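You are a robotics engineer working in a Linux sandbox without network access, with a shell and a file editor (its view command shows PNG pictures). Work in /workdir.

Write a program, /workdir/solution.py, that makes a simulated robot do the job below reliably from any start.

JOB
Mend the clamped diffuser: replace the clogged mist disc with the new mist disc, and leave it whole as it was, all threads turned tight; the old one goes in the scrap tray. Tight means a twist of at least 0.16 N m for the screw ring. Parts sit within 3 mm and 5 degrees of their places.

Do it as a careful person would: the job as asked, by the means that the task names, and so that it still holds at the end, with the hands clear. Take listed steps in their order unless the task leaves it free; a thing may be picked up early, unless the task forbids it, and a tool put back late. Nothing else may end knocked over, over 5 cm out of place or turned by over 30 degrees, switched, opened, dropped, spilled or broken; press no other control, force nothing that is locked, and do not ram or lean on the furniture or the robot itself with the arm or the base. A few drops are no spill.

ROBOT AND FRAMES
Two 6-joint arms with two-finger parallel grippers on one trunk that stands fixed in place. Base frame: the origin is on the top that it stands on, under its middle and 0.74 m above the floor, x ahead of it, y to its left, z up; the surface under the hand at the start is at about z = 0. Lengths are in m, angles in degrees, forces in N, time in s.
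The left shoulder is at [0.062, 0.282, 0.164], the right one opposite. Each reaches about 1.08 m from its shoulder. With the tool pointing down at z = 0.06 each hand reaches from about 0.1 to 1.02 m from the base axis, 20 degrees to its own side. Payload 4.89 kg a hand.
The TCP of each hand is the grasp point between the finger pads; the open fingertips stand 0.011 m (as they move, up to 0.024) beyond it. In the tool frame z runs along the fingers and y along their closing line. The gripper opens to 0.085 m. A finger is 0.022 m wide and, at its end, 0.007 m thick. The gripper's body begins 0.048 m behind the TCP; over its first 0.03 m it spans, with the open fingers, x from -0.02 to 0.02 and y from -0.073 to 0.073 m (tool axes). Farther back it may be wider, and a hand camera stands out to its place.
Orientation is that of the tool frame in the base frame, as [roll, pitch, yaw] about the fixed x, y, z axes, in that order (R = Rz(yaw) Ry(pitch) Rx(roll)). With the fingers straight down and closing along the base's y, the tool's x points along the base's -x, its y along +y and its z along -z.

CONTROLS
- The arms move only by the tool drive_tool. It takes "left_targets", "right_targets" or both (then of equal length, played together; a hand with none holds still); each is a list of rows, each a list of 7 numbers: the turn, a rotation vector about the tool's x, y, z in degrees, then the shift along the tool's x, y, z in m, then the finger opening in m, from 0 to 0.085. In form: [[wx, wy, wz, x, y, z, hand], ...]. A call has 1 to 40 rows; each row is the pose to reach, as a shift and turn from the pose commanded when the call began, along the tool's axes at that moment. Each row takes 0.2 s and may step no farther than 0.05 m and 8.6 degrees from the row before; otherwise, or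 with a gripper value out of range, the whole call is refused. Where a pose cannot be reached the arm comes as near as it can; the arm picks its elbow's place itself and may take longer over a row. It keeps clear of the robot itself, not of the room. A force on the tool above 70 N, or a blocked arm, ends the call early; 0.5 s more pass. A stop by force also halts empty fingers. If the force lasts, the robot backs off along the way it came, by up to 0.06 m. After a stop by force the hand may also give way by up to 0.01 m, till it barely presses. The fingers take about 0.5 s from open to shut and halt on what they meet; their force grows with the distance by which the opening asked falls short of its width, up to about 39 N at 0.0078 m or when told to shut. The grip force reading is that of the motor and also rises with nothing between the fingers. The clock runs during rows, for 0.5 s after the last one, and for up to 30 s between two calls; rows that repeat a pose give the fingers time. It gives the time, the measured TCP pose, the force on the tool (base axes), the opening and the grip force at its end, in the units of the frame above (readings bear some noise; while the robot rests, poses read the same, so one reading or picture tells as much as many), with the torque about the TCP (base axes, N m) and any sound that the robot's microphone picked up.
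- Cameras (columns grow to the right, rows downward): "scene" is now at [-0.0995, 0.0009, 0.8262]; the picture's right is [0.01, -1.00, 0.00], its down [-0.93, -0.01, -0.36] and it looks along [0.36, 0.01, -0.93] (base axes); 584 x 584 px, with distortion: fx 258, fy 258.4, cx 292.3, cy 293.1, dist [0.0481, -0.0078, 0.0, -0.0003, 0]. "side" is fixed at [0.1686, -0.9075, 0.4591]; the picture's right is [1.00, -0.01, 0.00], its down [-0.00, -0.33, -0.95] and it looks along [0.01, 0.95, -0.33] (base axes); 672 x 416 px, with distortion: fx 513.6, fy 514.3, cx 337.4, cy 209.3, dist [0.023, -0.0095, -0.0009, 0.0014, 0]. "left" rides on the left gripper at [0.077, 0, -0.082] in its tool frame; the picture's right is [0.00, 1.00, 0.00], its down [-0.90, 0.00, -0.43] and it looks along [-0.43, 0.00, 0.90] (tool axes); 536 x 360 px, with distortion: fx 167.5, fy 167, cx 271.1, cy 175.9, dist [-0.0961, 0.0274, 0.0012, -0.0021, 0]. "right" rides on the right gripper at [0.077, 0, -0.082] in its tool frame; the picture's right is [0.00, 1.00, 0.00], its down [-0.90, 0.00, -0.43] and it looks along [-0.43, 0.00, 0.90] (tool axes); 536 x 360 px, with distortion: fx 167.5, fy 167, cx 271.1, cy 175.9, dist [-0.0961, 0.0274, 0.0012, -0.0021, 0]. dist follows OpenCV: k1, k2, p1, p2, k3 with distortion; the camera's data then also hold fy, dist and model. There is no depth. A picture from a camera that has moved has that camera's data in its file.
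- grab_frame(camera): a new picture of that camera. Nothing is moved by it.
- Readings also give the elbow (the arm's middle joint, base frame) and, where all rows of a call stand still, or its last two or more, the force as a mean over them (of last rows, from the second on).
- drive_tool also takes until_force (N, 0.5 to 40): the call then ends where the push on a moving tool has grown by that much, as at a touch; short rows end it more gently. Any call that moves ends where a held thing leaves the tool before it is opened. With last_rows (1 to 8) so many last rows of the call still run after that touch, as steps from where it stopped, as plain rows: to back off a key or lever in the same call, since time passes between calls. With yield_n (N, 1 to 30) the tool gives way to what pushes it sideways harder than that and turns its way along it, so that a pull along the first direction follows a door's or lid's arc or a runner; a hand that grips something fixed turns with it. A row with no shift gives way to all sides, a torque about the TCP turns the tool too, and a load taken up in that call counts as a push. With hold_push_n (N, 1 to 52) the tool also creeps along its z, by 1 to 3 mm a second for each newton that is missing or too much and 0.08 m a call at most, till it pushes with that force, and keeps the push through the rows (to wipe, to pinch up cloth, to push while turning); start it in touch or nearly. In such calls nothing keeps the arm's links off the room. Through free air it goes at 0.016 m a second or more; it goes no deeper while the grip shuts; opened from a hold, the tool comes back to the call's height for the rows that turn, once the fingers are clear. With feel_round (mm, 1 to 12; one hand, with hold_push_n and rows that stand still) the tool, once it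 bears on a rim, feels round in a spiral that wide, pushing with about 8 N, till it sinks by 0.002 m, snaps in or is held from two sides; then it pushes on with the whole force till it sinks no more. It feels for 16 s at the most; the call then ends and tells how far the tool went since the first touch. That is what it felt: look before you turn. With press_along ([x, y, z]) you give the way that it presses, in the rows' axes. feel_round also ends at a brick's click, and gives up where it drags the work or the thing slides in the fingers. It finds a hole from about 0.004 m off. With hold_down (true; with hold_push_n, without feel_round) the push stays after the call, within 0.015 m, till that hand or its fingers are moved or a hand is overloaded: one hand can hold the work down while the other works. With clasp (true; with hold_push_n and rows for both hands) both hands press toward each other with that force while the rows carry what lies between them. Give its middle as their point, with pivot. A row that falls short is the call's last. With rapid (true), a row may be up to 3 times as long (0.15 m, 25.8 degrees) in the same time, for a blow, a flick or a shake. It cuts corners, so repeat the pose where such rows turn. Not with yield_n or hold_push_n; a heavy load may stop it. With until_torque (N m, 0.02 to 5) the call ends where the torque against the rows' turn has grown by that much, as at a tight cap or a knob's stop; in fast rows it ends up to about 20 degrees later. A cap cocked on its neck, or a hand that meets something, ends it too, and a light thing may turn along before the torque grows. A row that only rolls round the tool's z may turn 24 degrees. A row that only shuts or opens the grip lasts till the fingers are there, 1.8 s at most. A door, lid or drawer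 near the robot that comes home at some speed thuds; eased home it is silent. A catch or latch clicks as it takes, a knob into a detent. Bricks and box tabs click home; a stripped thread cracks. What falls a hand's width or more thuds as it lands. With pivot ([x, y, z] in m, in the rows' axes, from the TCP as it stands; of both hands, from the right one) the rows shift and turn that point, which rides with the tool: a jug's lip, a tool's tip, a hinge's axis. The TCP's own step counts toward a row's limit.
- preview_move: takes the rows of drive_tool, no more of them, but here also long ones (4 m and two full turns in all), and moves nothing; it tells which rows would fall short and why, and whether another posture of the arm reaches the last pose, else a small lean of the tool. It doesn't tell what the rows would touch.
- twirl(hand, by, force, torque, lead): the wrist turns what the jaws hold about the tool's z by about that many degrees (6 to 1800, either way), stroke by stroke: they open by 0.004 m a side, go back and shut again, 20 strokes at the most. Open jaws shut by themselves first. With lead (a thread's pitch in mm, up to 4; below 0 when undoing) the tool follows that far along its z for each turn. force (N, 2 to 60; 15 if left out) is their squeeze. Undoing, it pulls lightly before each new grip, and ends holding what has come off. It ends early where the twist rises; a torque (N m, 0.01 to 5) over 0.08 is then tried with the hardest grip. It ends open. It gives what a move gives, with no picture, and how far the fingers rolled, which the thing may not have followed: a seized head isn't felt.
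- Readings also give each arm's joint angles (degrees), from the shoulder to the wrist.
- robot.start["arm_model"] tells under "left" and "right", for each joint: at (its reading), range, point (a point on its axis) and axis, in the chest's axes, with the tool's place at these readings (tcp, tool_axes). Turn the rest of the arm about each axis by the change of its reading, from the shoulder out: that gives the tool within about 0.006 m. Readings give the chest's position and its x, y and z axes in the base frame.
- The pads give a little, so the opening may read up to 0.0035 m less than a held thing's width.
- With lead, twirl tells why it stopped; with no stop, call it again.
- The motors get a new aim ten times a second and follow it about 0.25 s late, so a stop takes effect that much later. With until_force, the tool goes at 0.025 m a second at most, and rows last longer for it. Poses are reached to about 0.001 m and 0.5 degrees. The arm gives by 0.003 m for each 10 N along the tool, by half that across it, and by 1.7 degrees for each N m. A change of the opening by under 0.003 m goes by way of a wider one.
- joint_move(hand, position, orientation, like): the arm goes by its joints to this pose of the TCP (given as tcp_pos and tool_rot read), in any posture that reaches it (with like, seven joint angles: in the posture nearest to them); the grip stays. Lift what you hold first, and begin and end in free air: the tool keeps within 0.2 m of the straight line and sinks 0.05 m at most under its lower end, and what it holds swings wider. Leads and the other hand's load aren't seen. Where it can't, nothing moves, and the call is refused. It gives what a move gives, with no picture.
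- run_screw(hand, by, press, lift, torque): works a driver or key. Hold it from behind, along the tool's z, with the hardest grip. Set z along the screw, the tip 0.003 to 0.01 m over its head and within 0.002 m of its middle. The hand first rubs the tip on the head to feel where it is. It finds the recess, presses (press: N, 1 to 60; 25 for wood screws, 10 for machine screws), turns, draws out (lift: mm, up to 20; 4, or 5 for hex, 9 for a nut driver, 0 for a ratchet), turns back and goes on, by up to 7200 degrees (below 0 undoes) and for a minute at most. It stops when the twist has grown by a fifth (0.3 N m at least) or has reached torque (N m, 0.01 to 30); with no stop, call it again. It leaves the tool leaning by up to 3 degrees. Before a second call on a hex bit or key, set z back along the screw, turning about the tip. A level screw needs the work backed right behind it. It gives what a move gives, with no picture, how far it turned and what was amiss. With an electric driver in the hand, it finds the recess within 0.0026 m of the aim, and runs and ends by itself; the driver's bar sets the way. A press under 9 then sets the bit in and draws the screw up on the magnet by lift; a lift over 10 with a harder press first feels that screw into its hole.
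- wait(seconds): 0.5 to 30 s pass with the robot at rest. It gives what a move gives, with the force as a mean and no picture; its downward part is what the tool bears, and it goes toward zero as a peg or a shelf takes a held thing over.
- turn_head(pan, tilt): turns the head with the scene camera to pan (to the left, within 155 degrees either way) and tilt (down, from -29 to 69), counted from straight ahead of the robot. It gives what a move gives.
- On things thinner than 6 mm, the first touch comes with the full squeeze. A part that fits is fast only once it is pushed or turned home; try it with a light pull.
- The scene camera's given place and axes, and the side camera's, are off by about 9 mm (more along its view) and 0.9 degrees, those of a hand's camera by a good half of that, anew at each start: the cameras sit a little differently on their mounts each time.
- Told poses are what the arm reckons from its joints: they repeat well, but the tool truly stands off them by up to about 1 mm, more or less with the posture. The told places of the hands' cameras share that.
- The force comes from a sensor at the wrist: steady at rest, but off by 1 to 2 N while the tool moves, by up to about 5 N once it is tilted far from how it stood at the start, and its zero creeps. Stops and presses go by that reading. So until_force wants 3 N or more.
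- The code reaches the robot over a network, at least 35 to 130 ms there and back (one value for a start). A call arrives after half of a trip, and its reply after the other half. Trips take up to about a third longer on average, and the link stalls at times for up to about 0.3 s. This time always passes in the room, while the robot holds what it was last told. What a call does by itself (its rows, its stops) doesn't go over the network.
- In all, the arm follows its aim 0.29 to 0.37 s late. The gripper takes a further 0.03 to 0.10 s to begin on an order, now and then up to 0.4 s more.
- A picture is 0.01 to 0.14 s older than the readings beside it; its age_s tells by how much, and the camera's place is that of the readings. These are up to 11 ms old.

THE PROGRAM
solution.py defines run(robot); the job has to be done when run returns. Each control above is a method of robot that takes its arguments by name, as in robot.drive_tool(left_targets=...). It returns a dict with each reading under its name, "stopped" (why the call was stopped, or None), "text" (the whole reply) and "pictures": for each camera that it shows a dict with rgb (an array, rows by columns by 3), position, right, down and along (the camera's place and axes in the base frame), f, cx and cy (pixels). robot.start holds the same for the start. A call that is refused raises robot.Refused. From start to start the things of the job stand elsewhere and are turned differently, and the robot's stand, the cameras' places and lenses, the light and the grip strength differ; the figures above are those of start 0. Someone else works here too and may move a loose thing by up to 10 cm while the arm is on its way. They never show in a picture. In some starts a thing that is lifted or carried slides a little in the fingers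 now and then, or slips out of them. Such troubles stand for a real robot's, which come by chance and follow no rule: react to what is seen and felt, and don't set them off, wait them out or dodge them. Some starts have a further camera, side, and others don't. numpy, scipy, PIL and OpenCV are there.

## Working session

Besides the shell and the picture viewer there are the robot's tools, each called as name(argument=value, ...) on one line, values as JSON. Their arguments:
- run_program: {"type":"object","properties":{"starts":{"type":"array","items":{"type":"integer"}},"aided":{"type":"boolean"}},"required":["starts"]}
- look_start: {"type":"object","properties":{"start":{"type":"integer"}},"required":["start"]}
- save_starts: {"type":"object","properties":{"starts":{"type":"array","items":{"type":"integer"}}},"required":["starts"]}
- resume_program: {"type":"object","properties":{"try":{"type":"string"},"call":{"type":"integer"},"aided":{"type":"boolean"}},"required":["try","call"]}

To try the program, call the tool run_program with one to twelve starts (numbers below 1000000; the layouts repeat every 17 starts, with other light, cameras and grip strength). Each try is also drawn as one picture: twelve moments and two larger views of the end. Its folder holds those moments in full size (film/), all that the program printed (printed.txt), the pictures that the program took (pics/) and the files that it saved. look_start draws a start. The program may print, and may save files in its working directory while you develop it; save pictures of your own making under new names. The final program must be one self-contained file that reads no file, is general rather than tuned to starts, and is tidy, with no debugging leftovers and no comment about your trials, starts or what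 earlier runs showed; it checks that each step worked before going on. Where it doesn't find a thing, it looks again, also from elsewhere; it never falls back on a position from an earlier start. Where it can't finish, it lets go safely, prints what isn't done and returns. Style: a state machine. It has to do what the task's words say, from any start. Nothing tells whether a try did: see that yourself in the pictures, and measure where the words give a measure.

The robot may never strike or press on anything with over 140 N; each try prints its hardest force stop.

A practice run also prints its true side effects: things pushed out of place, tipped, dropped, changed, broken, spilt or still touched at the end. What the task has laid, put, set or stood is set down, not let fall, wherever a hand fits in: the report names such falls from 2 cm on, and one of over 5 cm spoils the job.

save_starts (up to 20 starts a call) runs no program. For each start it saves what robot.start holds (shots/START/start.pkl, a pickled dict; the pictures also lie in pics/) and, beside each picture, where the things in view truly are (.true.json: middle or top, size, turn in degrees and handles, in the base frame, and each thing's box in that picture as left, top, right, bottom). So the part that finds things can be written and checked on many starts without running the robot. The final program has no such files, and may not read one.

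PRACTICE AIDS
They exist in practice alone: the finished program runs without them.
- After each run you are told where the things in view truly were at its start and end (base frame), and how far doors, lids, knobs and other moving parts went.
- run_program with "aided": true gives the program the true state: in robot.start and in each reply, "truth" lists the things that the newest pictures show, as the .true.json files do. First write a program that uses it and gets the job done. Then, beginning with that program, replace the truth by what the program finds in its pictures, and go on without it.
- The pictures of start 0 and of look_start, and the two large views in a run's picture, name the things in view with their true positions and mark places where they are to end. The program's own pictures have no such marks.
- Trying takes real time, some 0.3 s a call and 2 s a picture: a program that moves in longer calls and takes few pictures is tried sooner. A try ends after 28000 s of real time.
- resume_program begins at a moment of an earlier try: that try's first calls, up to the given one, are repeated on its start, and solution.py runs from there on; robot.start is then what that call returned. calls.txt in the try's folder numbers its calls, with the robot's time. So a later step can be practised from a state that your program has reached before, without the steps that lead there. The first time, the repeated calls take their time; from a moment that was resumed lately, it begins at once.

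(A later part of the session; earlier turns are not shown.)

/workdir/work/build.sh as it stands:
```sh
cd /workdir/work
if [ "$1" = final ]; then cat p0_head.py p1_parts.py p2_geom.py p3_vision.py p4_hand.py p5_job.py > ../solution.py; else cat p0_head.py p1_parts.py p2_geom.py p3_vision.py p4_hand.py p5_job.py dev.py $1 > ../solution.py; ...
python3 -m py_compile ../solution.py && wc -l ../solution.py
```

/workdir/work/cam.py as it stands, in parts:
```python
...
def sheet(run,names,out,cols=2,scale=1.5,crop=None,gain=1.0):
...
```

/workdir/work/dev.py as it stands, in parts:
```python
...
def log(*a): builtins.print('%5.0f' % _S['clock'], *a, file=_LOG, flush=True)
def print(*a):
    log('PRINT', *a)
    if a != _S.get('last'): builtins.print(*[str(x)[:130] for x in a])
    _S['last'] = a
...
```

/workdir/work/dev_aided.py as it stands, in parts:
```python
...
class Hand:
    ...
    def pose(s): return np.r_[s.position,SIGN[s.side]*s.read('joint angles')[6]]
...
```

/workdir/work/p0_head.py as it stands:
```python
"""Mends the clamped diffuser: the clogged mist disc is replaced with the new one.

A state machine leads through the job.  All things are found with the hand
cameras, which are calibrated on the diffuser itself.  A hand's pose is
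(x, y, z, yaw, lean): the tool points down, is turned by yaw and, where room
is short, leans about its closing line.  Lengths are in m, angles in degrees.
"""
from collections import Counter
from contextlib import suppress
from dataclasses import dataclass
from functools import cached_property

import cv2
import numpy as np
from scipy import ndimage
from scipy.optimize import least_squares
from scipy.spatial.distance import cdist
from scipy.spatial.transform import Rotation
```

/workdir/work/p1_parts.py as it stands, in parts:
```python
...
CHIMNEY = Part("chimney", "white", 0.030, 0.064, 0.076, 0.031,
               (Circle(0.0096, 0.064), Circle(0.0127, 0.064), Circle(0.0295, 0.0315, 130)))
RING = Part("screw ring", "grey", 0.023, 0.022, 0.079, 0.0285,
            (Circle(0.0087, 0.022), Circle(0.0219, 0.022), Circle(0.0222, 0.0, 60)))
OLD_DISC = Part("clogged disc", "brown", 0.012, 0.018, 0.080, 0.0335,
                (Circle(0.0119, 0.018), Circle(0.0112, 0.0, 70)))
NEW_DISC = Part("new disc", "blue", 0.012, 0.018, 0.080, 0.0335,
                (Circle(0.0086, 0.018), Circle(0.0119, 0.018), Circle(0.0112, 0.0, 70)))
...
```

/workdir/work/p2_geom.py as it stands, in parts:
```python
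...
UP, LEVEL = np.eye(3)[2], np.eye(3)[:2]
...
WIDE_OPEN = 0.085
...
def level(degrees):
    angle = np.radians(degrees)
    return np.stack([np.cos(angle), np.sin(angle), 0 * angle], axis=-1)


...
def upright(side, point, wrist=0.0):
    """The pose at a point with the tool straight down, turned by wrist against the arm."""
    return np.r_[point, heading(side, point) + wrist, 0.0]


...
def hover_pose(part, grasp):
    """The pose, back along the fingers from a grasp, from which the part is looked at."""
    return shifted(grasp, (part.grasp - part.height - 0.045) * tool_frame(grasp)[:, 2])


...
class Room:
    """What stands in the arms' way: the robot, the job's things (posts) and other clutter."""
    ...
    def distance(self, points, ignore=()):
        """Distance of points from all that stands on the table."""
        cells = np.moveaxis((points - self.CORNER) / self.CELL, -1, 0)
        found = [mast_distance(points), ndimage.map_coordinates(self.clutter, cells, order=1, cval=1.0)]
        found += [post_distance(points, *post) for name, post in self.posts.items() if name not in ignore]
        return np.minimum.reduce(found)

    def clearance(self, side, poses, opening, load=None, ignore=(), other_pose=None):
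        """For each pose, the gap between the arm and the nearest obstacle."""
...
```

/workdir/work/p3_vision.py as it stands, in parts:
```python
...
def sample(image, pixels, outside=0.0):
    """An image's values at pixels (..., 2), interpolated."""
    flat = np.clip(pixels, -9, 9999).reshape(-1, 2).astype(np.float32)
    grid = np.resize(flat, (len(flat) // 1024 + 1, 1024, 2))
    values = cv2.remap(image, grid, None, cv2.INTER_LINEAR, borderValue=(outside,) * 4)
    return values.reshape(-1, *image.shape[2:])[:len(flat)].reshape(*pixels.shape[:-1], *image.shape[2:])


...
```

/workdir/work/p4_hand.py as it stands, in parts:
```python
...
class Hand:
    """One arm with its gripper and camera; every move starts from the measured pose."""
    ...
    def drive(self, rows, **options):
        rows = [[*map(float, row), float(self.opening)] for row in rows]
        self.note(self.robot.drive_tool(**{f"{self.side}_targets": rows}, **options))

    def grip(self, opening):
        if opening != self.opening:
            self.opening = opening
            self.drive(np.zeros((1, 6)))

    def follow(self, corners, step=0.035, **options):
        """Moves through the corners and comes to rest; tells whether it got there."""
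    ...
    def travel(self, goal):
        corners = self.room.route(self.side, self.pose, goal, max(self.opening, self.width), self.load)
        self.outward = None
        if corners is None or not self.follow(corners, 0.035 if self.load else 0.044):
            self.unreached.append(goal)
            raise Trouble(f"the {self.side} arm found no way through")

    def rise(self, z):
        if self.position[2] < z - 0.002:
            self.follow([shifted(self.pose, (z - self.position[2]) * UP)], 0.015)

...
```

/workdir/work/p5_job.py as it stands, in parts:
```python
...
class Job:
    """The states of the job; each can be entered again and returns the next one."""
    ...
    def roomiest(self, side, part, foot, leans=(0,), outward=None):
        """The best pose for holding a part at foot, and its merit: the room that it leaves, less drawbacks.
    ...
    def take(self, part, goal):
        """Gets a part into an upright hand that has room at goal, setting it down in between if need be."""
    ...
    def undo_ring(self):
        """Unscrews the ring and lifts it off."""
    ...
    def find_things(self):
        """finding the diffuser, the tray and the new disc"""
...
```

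```bash
cd /workdir; for s in 33 34; do echo == $s; sed -n '/remove_ring/,$p' runs/015_start$s/log.txt | cut -c1-230 | grep -v "touch  $" | head -90; done
```

```text
== 33
  106 remove_chimney  () -> remove_ring cpu2.2
  106 choose_grasp  (screw ring, [0.1197 0.0506 0.079 ]) -> [0.1197 0.0506 0.1075 0.1534 0.    ] cpu0.1
  111       truth 15 diffuser chimney ([0.262, 0.099, 0.032], 0)
  111       truth 15 clogged mist disc ([0.12, 0.05, 0.089], 0)
  111    locate 15 see [0.1199 0.0506 0.079 ] d [0.3 0.1 0. ] q0.86
  212    stop left [0.1196, 0.0501, 0.1199] [0.1, 0.2, -0.4] 0.0461 it has come off its thread and is still held -360.0 
  214 free_spot  () -> ([ 0.24 -0.02  0.  ], [ 0.24   -0.02    0.0285 23.6209  0.    ]) cpu1.3
  226 remove_ring  () -> scrap_old_disc cpu2.1
  226 choose_grasp  (clogged disc, [0.1197 0.0506 0.08  ]) -> [  0.1197   0.0506   0.1135 -14.8466   0.    ] cpu0.1
  232       truth 16 screw ring ([0.241, -0.021, 0.011], 0)
  232    locate 16 see [0.1193 0.0509 0.08  ] d [-0.4  0.4  0. ] q0.73
  242       truth 17 clogged mist disc ([0.165, -0.236, 0.091], 0)
  252       truth 18 clogged mist disc ([0.166, -0.236, 0.013], 0)
  252    locate 18 see [ 0.1653 -0.2351  0.004 ] d [ 0.6 -0.6  0. ] q0.96
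  252 scrap_old_disc  () -> insert_new_disc cpu2.5
  274    locate 19 calibrate [0.1133 0.0481 0.    ] d [-6.4 -2.4  0. ] q0.47
  291    calib [0.1201 0.0506 0.    ] q0.80 [-3.8  3.3  8.8  1.   1.3  0.5]
  291 choose_grasp  (new disc, [0.2404 0.2365 0.    ]) -> [ 0.2404  0.2365  0.0335 63.2826  0.    ] cpu3.9
  300    locate 24 see [0.2437 0.2334 0.    ] d [ 3.3 -3.1  0. ] q1.00
  304    locate 25 see [0.2438 0.2337 0.    ] d [0.1 0.3 0. ] q1.00
  310    stop right [0.2027, 0.1822, 0.1411] [-0.1, -0.2, 0.4] 0.0169 stopped in row 7 (right hand): the held thing left the tool  
  310 insert_new_disc () TROUBLE the new disc slipped out of the fingers
  310 PRINT While putting in the new disc: the new disc slipped out of the fingers.
  324 choose_grasp  (new disc, [0.2437 0.2334 0.    ]) -> [ 0.2437  0.2334  0.0335 63.5997  0.    ] cpu0.2
  331       truth 26 mist disc ([0.243, 0.232, 0.009], 0)
  331    locate 26 see [0.2417 0.2328 0.    ] d [-1.9 -0.6  0. ] q1.00
  335    locate 27 see [0.2417 0.2329 0.    ] d [0.  0.1 0. ] q1.00
  342       truth 28 mist disc ([0.121, 0.049, 0.113], 0)
  342    locate 28 watch_load [0.1209 0.0501 0.1027] d [ 0.1  0.6 -1.4] q0.91
  349       truth 29 mist disc ([0.119, 0.049, 0.089], 1)
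  349    locate 29 watch_load [0.1193 0.0503 0.0796] d [-0.  -0.1  0.6] q0.85
  358    locate 31 inspect [0.1194 0.0502 0.0796] d [-0.2 -0.3 -4.4] q0.86
  358 inspect  (new disc) -> [-0.0002 -0.0003 -0.0004] cpu0.5
  358 insert_new_disc  () -> set_on_ring cpu1.3
  358 choose_grasp  (screw ring, [ 0.24 -0.02  0.  ]) -> [ 0.24   -0.02    0.0285 23.9     0.    ] cpu0.3
  364       truth 32 screw ring ([0.274, -0.08, 0.011], 0)
  364    locate 32 see [ 0.2649 -0.0294  0.    ] d [24.9 -9.4  0. ] q0.08
  384 search  (screw ring) -> ([ 0.4095 -0.5863  0.    ], [0.3928 0.0784 0.    ], [0.1851 0.2237 0.    ]) cpu0.2
  392 choose_grasp  (screw ring, [ 0.4095 -0.5863  0.    ]) -> [ 0.4095 -0.5863  0.0285 23.9     0.    ] cpu0.3
  399    locate 36 see [ 0.4147 -0.5847  0.    ] d [5.2 1.6 0. ] q0.10
  399 choose_grasp (screw ring, [0.3928 0.0784 0.    ]) TROUBLE no hand has room to take the screw ring
  399 set_on_ring () TROUBLE no hand has room to take the screw ring
  399 PRINT While setting the ring on its thread: no hand has room to take the screw ring.
  402 choose_grasp  (screw ring, [0.1851 0.2237 0.    ]) -> [ 0.1851  0.2237  0.0285 23.9     0.    ] cpu0.3
  411    locate 37 see [0.2118 0.2151 0.    ] d [26.8 -8.6  0. ] q0.07
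  430 search  (screw ring) -> ([ 0.2756 -0.0756  0.    ]) cpu0.2
  442 choose_grasp  (screw ring, [ 0.2756 -0.0756  0.    ]) -> [ 0.2756 -0.0756  0.0285 23.9     0.    ] cpu0.4
  453    locate 41 see [ 0.2737 -0.0792  0.    ] d [-1.9 -3.6  0. ] q0.97
  457    locate 42 see [ 0.2737 -0.0791  0.    ] d [-0.   0.1  0. ] q0.98
  464       truth 43 screw ring ([0.119, 0.05, 0.125], 0)
  464    locate 43 watch_load [0.1192 0.0512 0.1134] d [ 0.   0.3 -0.4] q0.85
  471       truth 44 screw ring ([0.12, 0.05, 0.096], 0)
  471    locate 44 watch_load [0.1201 0.051  0.0849] d [ 0.   0.2 -0.2] q0.84
  480    locate 46 inspect [0.1198 0.0506 0.0851] d [0.1 0.  2.1] q0.84
  480 inspect  (screw ring) -> [0.0001 0.     0.0061] cpu0.4
  480 set_on_ring  () -> tighten_ring cpu3.3
  480 choose_grasp  (screw ring, [0.1198 0.0506 0.0851]) -> [ 0.1198  0.0506  0.1136 -0.3     0.    ] cpu0.1
  485    locate 47 see [0.1198 0.0508 0.0851] d [0.  0.2 0. ] q0.86
  566    stop left [0.1203, 0.0507, 0.1087] [0.2, 0.0, 0.0] 0.0688 the twist at the wrist rose to the torque asked for 1063.0 
  579    stop left [0.1201, 0.0506, 0.109] [-0.2, 0.3, 0.1] 0.0677 the twist at the wrist rose to the torque asked for 0.0 
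  583       truth 48 screw ring ([0.12, 0.05, 0.09], 0)
  587    locate 49 inspect [0.1199 0.0506 0.0792] d [ 0.3  0.  -3.8] q0.74
  587 inspect  (screw ring) -> [0.0003 0.     0.0002] cpu0.3
  587 tighten_ring  () -> replace_chimney cpu0.8
  587 choose_grasp  (chimney, [0.26 0.1  0.  ]) -> [ 0.26    0.1     0.031  -6.9007  0.    ] cpu0.4
  591    locate 50 see [0.2614 0.0997 0.    ] d [ 1.4 -0.3  0. ] q0.93
  597    locate 51 see [0.2613 0.1001 0.    ] d [-0.2  0.4  0. ] q0.83
  604       truth 52 diffuser chimney ([0.12, 0.05, 0.145], 1)
  604    locate 52 watch_load [0.1191 0.051  0.1135] d [ 0.   0.2 -2.9] q0.80
  612       truth 53 diffuser chimney ([0.119, 0.049, 0.108], 0)
  612    locate 53 watch_load [0.1191 0.0504 0.076 ] d [ 0.   0.1 -0.1] q0.70
  621    locate 55 inspect [0.1191 0.0501 0.0761] d [-0.6 -0.5 -3.9] q0.83
  621 inspect  (chimney) -> [-0.0006 -0.0005  0.0001] cpu0.4
  621 replace_chimney  () -> None cpu1.9
  627 PRINT The diffuser is mended.
== 34
  105 remove_chimney  () -> remove_ring cpu2.0
  105 choose_grasp  (screw ring, [0.1203 0.0492 0.079 ]) -> [0.1203 0.0492 0.1075 0.1296 0.    ] cpu0.1
  110       truth 15 diffuser chimney ([0.2, 0.2, 0.032], 0)
  110    locate 15 see [0.1208 0.0492 0.079 ] d [0.5 0.  0. ] q0.96
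  213    stop left [0.1202, 0.0494, 0.12] [0.2, 0.4, -0.1] 0.046 it has come off its thread and is still held -360.0 
  216 free_spot  () -> ([ 0.2  -0.08  0.  ], [ 0.1997 -0.0801  0.0285 15.5981 -1.    ]) cpu1.3
  228 remove_ring  () -> scrap_old_disc cpu1.8
  228 choose_grasp  (clogged disc, [0.1203 0.0492 0.08  ]) -> [  0.1203   0.0492   0.1135 -14.8704   0.    ] cpu0.1
  233       truth 16 screw ring ([0.2, -0.08, 0.011], 0)
  233    locate 16 see [0.1203 0.049  0.08  ] d [-0.  -0.1  0. ] q0.73
  243       truth 17 clogged mist disc ([0.169, -0.231, 0.095], 1)
  254       truth 18 clogged mist disc ([0.168, -0.23, 0.013], 0)
  254    locate 18 see [ 0.1681 -0.231   0.004 ] d [-0.6 -0.1  0. ] q0.89
  254 scrap_old_disc  () -> insert_new_disc cpu2.3
  276    locate 19 calibrate [0.1199 0.0519 0.    ] d [-0.4  2.8  0. ] q0.89
  292    calib [0.1205 0.0507 0.    ] q0.85 [-2.5 -2.8 -2.7  8.4 -4.9 -1.2]
  292 choose_grasp  (new disc, [0.054  0.1826 0.    ]) -> [ 0.054   0.1826  0.0335 77.7183  0.    ] cpu4.8
  302    locate 24 see [0.0499 0.1847 0.    ] d [-4.1  2.1  0. ] q1.00
  306    locate 25 see [0.0498 0.1845 0.    ] d [-0.1 -0.2  0. ] q0.98
  312       truth 26 mist disc ([0.121, 0.051, 0.113], 1)
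  312    locate 26 watch_load [0.1211 0.0511 0.1048] d [ 0.3 -0.1  0.9] q0.72
  319       truth 27 mist disc ([0.12, 0.05, 0.089], 1)
  319    locate 27 watch_load [0.1207 0.0512 0.0801] d [ 0.2 -0.1 -0.6] q0.55
  328    locate 29 inspect [0.1207 0.051  0.08  ] d [ 0.2  0.3 -4. ] q0.82
  328 inspect  (new disc) -> [ 0.0002  0.0003 -0.    ] cpu0.4
  328 insert_new_disc  () -> set_on_ring cpu5.7
  337 choose_grasp  (screw ring, [ 0.2  -0.08  0.  ]) -> [ 0.2    -0.08    0.0285 15.8     0.    ] cpu0.4
  348    locate 30 see [ 0.2003 -0.0802  0.    ] d [ 0.3 -0.2  0. ] q1.00
  353    locate 31 see [ 0.2003 -0.0803  0.    ] d [ 0.  -0.1  0. ] q1.00
  359       truth 32 screw ring ([0.12, 0.049, 0.126], 0)
  359    locate 32 watch_load [0.1204 0.0484 0.1153] d [ 0.  -0.2  0. ] q0.92
  367       truth 33 screw ring ([0.12, 0.05, 0.096], 0)
  367    locate 33 watch_load [0.1201 0.0493 0.0861] d [0.  0.1 0.7] q0.91
  376    locate 35 inspect [0.1203 0.049  0.0855] d [ 0.  -0.2  2.5] q0.91
  376 inspect  (screw ring) -> [ 0.     -0.0002  0.0065] cpu0.6
  376 set_on_ring  () -> tighten_ring cpu1.7
  376 choose_grasp  (screw ring, [0.1203 0.049  0.0855]) -> [0.1203 0.049  0.114  0.     0.    ] cpu0.1
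  380    locate 36 see [0.1206 0.049  0.0855] d [ 0.3 -0.   0. ] q0.92
  463    stop left [0.121, 0.0497, 0.1095] [0.8, 0.7, -0.1] 0.0688 the twist at the wrist rose to the torque asked for 1068.0 
  476    stop left [0.1211, 0.0496, 0.11] [0.9, 0.3, 0.0] 0.0676 the twist at the wrist rose to the torque asked for 0.0 
  481       truth 37 screw ring ([0.12, 0.05, 0.09], 0)
  484    locate 38 inspect [0.1202 0.0493 0.0802] d [-0.1  0.2 -2.8] q0.77
  484 inspect  (screw ring) -> [-0.0001  0.0002  0.0012] cpu0.4
  484 tighten_ring  () -> set_on_ring cpu0.9
  484 choose_grasp  (screw ring, [0.1202 0.0493 0.0802]) -> [0.1202 0.0493 0.1087 0.     0.    ] cpu0.1
  488    locate 39 see [0.1201 0.0492 0.0802] d [-0.1 -0.1  0. ] q0.76
  591    stop left [0.1206, 0.0496, 0.1206] [0.8, 0.5, -0.4] 0.0453 it has come off its thread and is still held -360.0 
  598       truth 40 screw ring ([0.12, 0.049, 0.124], 1)
  598    locate 40 watch_load [0.1204 0.0487 0.1136] d [ 0.  -0.1 -0.6] q0.86
  605       truth 41 screw ring ([0.12, 0.05, 0.096], 0)
  605    locate 41 watch_load [0.1203 0.0494 0.086 ] d [-0.   0.1 -0.3] q0.92
  614    locate 43 inspect [0.1203 0.0493 0.0859] d [0.  0.1 2.9] q0.92
  614 inspect  (screw ring) -> [0.     0.0001 0.0069] cpu0.4
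  614 set_on_ring  () -> tighten_ring cpu1.0
  614 choose_grasp  (screw ring, [0.1203 0.0493 0.0859]) -> [0.1203 0.0493 0.1144 0.199  0.    ] cpu0.1
  619    locate 44 see [0.1205 0.0493 0.0859] d [0.2 0.  0. ] q0.92
  702    stop left [0.1201, 0.0494, 0.1102] [0.7, 0.3, 0.1] 0.0681 the twist at the wrist rose to the torque asked for 1074.0 
  715    stop left [0.1201, 0.0494, 0.1102] [0.8, 0.4, 0.3] 0.0681 the twist at the wrist rose to the torque asked for 0.0 
  719       truth 45 screw ring ([0.12, 0.05, 0.09], 0)
  723    locate 46 inspect [0.1201 0.0491 0.08  ] d [-0.2 -0.1 -3. ] q0.76
  723 inspect  (screw ring) -> [-0.0002 -0.0001  0.001 ] cpu0.5
  723 tighten_ring  () -> replace_chimney cpu0.9
  723 choose_grasp  (chimney, [0.2 0.2 0. ]) -> [0.2    0.2    0.031  3.5003 0.    ] cpu0.3
  727    locate 47 see [0.2008 0.1989 0.    ] d [ 0.8 -1.1  0. ] q0.95
  733    locate 48 see [0.2008 0.1991 0.    ] d [0.  0.2 0. ] q0.88
  741       truth 49 diffuser chimney ([0.119, 0.05, 0.151], 0)
  741    locate 49 watch_load [0.1194 0.0493 0.1192] d [-0.  -0.   0.7] q0.91
  750       truth 50 diffuser chimney ([0.12, 0.049, 0.108], 0)
  750    locate 50 watch_load [0.1202 0.0488 0.0763] d [ 0.  -0.2 -0.3] q0.85
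  759    locate 52 inspect [0.1197 0.0487 0.0769] d [-0.6 -0.5 -3.1] q0.85
  759 inspect  (chimney) -> [-0.0006 -0.0005  0.0009] cpu0.6
  759 replace_chimney  () -> None cpu2.2
  765 PRINT The diffuser is mended.
```

```bash
cd /workdir/work; ls ../runs/015_start36/*.pkl | sed -n 15,24p; ls ../runs/015_start40/*.pkl | sed -n 15,32p; python3 -c "
from cam import *
sheet('015_start36',['016_see','017_look_around','018_look_around','019_look_around'],'v.png',2,1.3)
sheet('015_start40',['016_see','017_look_around','018_look_around','020_see'],'v2.png',2,1.3)
"
```

```text
../runs/015_start36/015_see.pkl
../runs/015_start36/016_see.pkl
../runs/015_start36/017_look_around.pkl
../runs/015_start36/018_look_around.pkl
../runs/015_start36/019_look_around.pkl
../runs/015_start36/020_see.pkl
../runs/015_start36/021_look_around.pkl
../runs/015_start36/022_look_around.pkl
../runs/015_start36/023_look_around.pkl
../runs/015_start36/024_see.pkl
../runs/015_start40/015_see.pkl
../runs/015_start40/016_see.pkl
../runs/015_start40/017_look_around.pkl
../runs/015_start40/018_look_around.pkl
../runs/015_start40/019_look_around.pkl
../runs/015_start40/020_see.pkl
../runs/015_start40/021_see.pkl
../runs/015_start40/022_calibrate.pkl
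../runs/015_start40/023_calibrate.pkl
../runs/015_start40/024_calibrate.pkl
../runs/015_start40/025_calibrate.pkl
../runs/015_start40/026_calibrate.pkl
../runs/015_start40/027_see.pkl
../runs/015_start40/028_look_around.pkl
../runs/015_start40/029_look_around.pkl
../runs/015_start40/030_look_around.pkl
```

View /workdir/work/v.png

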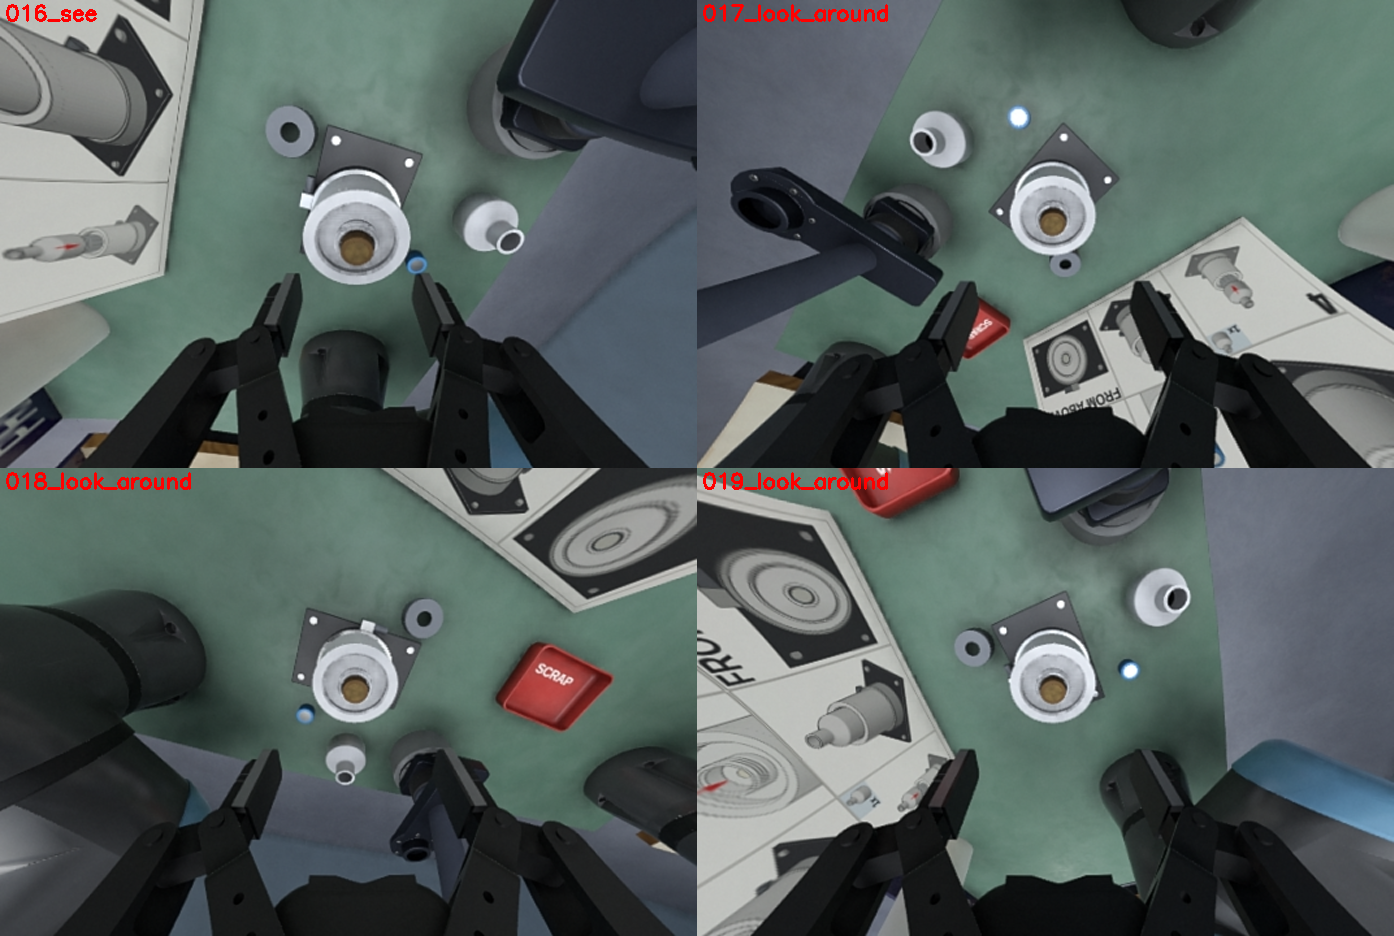

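View /workdir/work/v2.png

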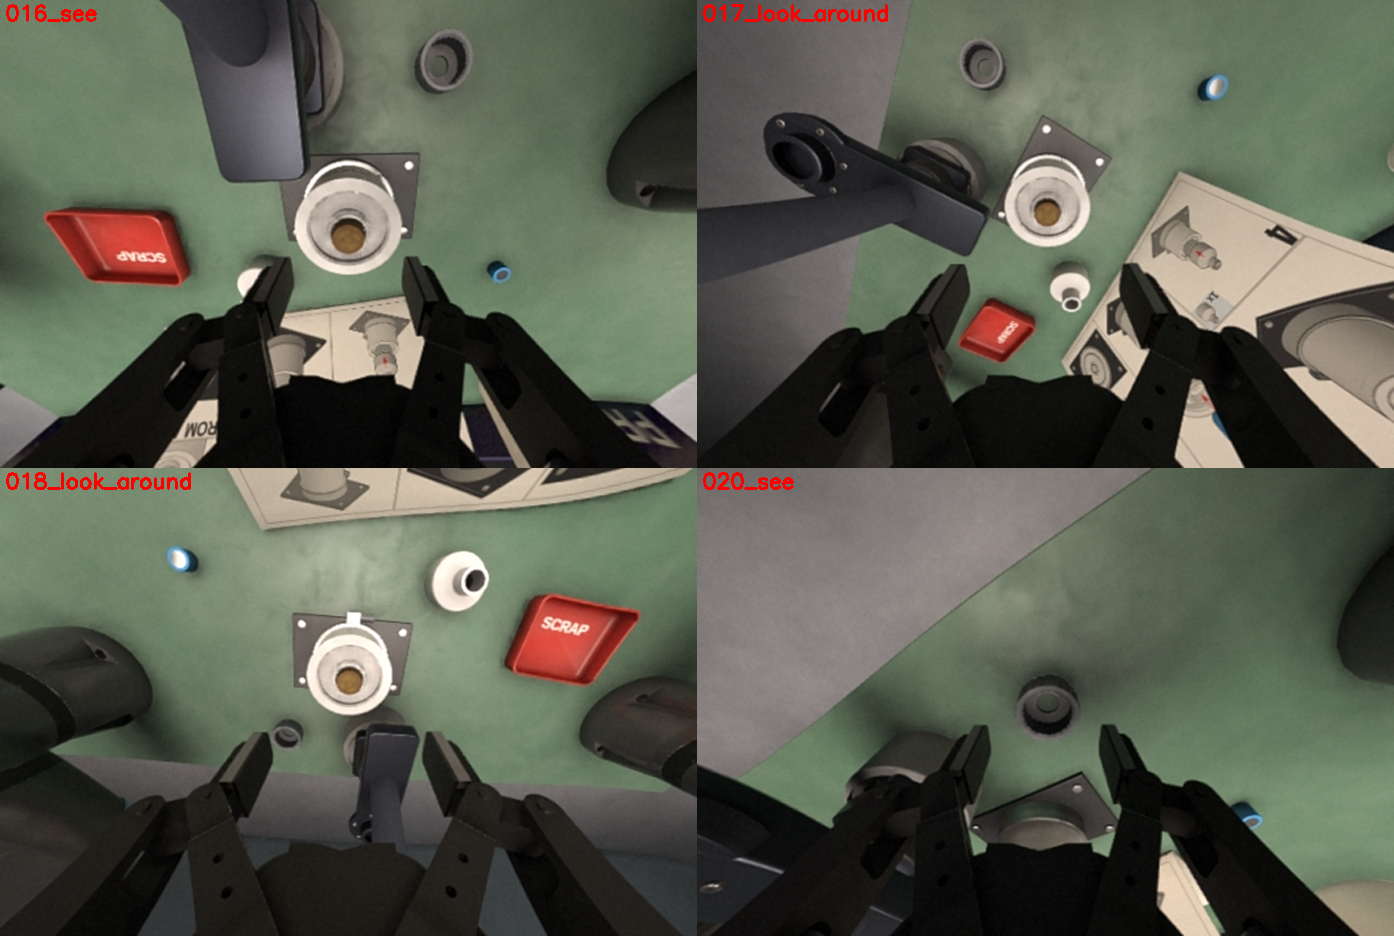

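```bash
cd /workdir; awk '$2>210 && $2<240' runs/015_start36/calls.txt; echo; awk '$2>210 && $2<236' runs/015_start40/calls.txt; echo;  awk '$2>300 && $2<316' runs/015_start33/calls.txt; ls runs/015_start36/film runs/015_start36/pics | head -40; cat runs/015_start36/printed.txt | head
```

```text
51 221.0 s twirl
52 221.9 s drive_tool
53 223.8 s drive_tool
54 229.0 s drive_tool
55 230.1 s drive_tool
56 231.6 s drive_tool
57 233.8 s drive_tool
58 234.7 s drive_tool
59 238.1 s drive_tool
60 238.1 s grab_frame

51 217.0 s twirl
52 218.0 s drive_tool
53 219.9 s drive_tool
54 226.1 s drive_tool
55 227.3 s drive_tool
56 228.8 s drive_tool
57 231.2 s drive_tool
58 232.3 s drive_tool
59 234.7 s drive_tool
60 234.8 s grab_frame

89 300.5 s drive_tool
90 300.5 s grab_frame
91 302.1 s drive_tool
92 304.4 s drive_tool
93 304.4 s grab_frame
94 306.1 s drive_tool
95 307.8 s drive_tool
96 309.8 s drive_tool
97 310.9 s drive_tool
98 312.3 s drive_tool
runs/015_start36/film:
00_0s.png
01_24s.png
02_39s.png
03_62s.png
04_84s.png
05_110s.png
06_188s.png
07_246s.png
08_292s.png
09_342s.png
10_384s.png
11_430s.png

runs/015_start36/pics:
000_left.json
000_left.png
000_right.json
000_right.png
000_scene.json
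000_scene.png
000_side.json
000_side.png
006_left.json
006_left.png
009_left.json
009_left.png
011_left.json
011_left.png
014_left.json
014_left.png
018_right.json
018_right.png
021_right.json
021_right.png
023_right.json
023_right.png
026_right.json
026_right.png
031_left.json
While unscrewing the ring: the screw ring slipped out of the fingers.
While unscrewing the ring: no hand has room to take the screw ring.
Not done: unscrewing the ring; putting the clogged disc in the scrap tray; putting in the new disc; setting the ring on its thread
```

```bash
cd /workdir/work; cat > probe1.py <<'E'

def run(robot):
    room = Room(); 
    h = Hand(robot, 'left', room); h.opening = 0.0385
    builtins.print(h.pose)
    goal = np.array([0.0, 0.14, h.pose[2], -29.0, 0.0])
    def show(tag):
        r = robot.grab_frame(camera='left')
        builtins.print(tag, h.pose.round(3), h.width, [(t['centre'], t['tilt']) for t in r['truth'] if t['name'] == 'screw ring'], h.stopped)
        pickle.dump({'pic': r['pictures']['left']}, open(tag + '.pkl', 'wb'))
    h.follow([goal]); show('a'); 
    if h.stopped: builtins.print(h.reply['text'])
    for i, z in enumerate((0.11, 0.08, 0.06, 0.044)):
        goal[2] = z
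        h.follow([goal]); show('b%d' % i)
        if h.stopped: builtins.print(h.reply['text']); break
E
sh build.sh probe1.py
```

```text
1165 ../solution.py
```

resume_program(try="015_start40", call=53, aided=true)

```text
start 40: the program ran to its end; ended at 227 s after 4 calls; force stops 0; side effects: none; picture: runs/016_start40/film.png
truly, at the start (base frame, m): mist disc middle [0.221, 0.249, 0.009], turned -121.0 degrees; diffuser chimney middle [0.12, 0.05, 0.108], turned -90.0 degrees; scrap tray top [0.17, -0.23, 0.004], turned -94.0 degrees; kitchen roll middle [0.51, 0.36, 0.115], turned -50.0 degrees; leaflet middle [0.387, -0.033, 0.133], turned -80.0 degrees
truly, at the end (base frame, m): mist disc middle [0.221, 0.249, 0.009], turned -121.0 degrees; screw ring middle [0.002, 0.184, 0.011], turned 82.0 degrees; diffuser chimney middle [0.221, -0.06, 0.032], turned -116.0 degrees; clogged mist disc middle [0.12, 0.05, 0.089], turned -90.0 degrees; scrap tray top [0.17, -0.23, 0.004], turned -94.0 degrees; leaflet middle [0.387, -0.033, 0.133], turned -80.0 degrees; scrap tray middle [0.17, -0.23, 0.013], turned -94.0 degrees; bean tin middle [0.1, -1.07, 0.025], turned -82.0 degrees
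[ 0.1199  0.0507  0.1469 89.001   0.6   ]
a [ -0.      0.14    0.146 -28.9     0.1  ] 0.046 [([-0.001, 0.14, 0.128], 1)] 
b0 [  0.      0.141   0.111 -29.4     0.1  ] 0.0384 [([0.002, 0.184, 0.011], 180)] stopped in row 4 (left hand): the held thing left the tool; the commanded pose is now the measured one
clock: 226.4
left_tcp_pos: [0.0, 0.1407, 0.1106]
left_tool_rot: [179.9, -0.1, 150.6]
left_ft_force: [0.0, 0.4, 0.3]
left_mean force: [0.03, 0.3, 0.07]
left_moment: [-0.07, 0.01, 0.01]
left_opening: 0.0384
left_grip_force: 0.1
left_joint angles: [74.2, -26.4, 0.0, 145.6, 119.1, 90.0, 44.8]
left_elbow: [0.0021, 0.6, 0.5451]
right_tcp_pos: [0.1531, -0.8792, 0.4003]
right_tool_rot: [-179.8, 0.2, 84.8]
right_ft_force: [-0.2, 0.3, 0.0]
right_mean force: [-0.19, 0.24, -0.09]
right_moment: [-0.05, -0.05, 0.02]
right_opening: 0.0852
right_grip_force: 0.0
right_joint angles: [-95.1, -5.4, 0.0, 87.3, 82.1, 90.2, 0.2]
right_elbow: [0.07, -0.3809, 0.587]
left joints allow a turn about the tool's z of: [220.0, -130.0]
chest position: [-0.0001, -0.0, 0.1641]
chest axes: [[1.0, 0.0, 0.0], [0.0, 1.0, 0.0], [0.0, 0.0, 1.0]]
head pan, tilt: [-1.9, 64.6]
stopped in row 4 (left hand): the held thing left the tool; the commanded pose is now the measured one
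```

```bash
cd /workdir/work; cat > collect.py <<'E'

NAMES = {'chimney': 'diffuser chimney', 'screw ring': 'screw ring', 'clogged disc': 'clogged mist disc', 'new disc': 'mist disc'}
def run(robot):
    job = Job(robot)
    seed = int(abs(robot.start['pictures']['left']['f']) * 1e4) % 100000
    rng = np.random.default_rng(seed)
    def shot(tag, part):
        h = job.hand
        r = robot.grab_frame(camera=h.side); _S['n'] += 1
        t = [t for t in r['truth'] if t['name'] == NAMES[part.name] and 'centre' in t]
        pickle.dump({'pic': r['pictures'][h.side], 'side': h.side, 'truth': r['truth'], 'arms': dict(job.room.arms), 'mount': h.camera.mount.copy(), 'table': h.camera.table_colour, 'pose': h.pose, 'diffuser': h.diffuser, 'part': part.name, 'posts': dict(job.room.posts)}, open('%03d_%s.pkl' % (_S['n'], tag + '-' + part.name.replace(' ', '')), 'wb'))
        return t[0] if t else None
    def drop(part, over):
        h = job.hand
        for _ in range(30):
            lean = rng.uniform(-35, 55)
            if over:
                xy = h.diffuser[:2] + rng.uniform(0, 0.03) * level(rng.uniform(0, 360))[:2]; z = 0.087 + part.radius * 0.7 + rng.uniform(0.005, 0.02)
            else:
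                xy = h.diffuser[:2] + rng.uniform(0.08, 0.15) * level(rng.uniform(0, 360))[:2]; z = rng.uniform(0.05, 0.11)
                if job.room.distance(np.r_[xy, 0.03][None])[0] < part.radius or sample(job.room.bare.astype(np.float32), ((xy - job.room.CORNER[:2]) / 0.01)[::-1][None])[0] < 0.02: continue
            pose, merit = job.roomiest(h.side, part, np.r_[xy, z], (lean,))
            if merit + 0.008 + 3e-4 * abs(lean) > 0.004: break
        h.travel(pose)
        h.load = None; h.opening = min(2 * part.radius + 0.025, 0.085)
        turn = rng.uniform(-8, 8) - np.sign(lean) * 0
        h.drive([[0, 0, 0, 0, 0, 0]] * 3)
        log('DROP', part.name, pose, over)
        h.follow([hover_pose(part, h.pose)])
        h.rise(0.2); h.grip(WIDE_OPEN)
        t = None
        for wrist in (0, -115, 115):
            with suppress(Trouble):
                h.travel(upright(h.side, np.r_[xy, 0.2], wrist)); t = shot('far', part) or t
        builtins.print(part.name, 'over' if over else '', t and (t['centre'], t['tilt']))
        if t is None: return False
        c = np.array(t['centre'])
        job.room.posts[part.name] = (*c[:2], max(part.radius, 0.6 * part.height) * 1.2, c[2] + max(part.radius, 0.55 * part.height))
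        if c[2] < -0.02: return True
        for wrist in (115, 0, -115):
            for dz in (0, 0.04, 0.08):
                p = upright(h.side, np.r_[c[:2], job.room.posts[part.name][3] + 0.045 + dz], wrist)
                if job.room.clearance(h.side, [p], WIDE_OPEN)[0] > 0.005:
                    with suppress(Trouble):
                        h.travel(p); shot('near', part)
                    break
        return c[2] < 0.06
    try:
        job.find_things()
        pickle.dump({'clutter': job.room.clutter.astype(np.float16), 'bare': job.room.bare, 'posts': job.room.posts}, open('room.pk', 'wb'))
        last = rng.choice([0, 1, 1, 2, 3, 3])
        order = [CHIMNEY, RING, OLD_DISC, NEW_DISC]
        for i, part in enumerate(order):
            if part is RING: job.undo_ring()
            job.take(part, job.diffuser + 0.08 * UP)
            if not drop(part, i == last):
                if i < 3:
                    job.take(NEW_DISC, job.diffuser + 0.2 * UP); drop(NEW_DISC, False)
                break
    except Exception: log(traceback.format_exc()); builtins.print(traceback.format_exc()[-150:])
E
sh build.sh collect.py
```

```text
1209 ../solution.py
```

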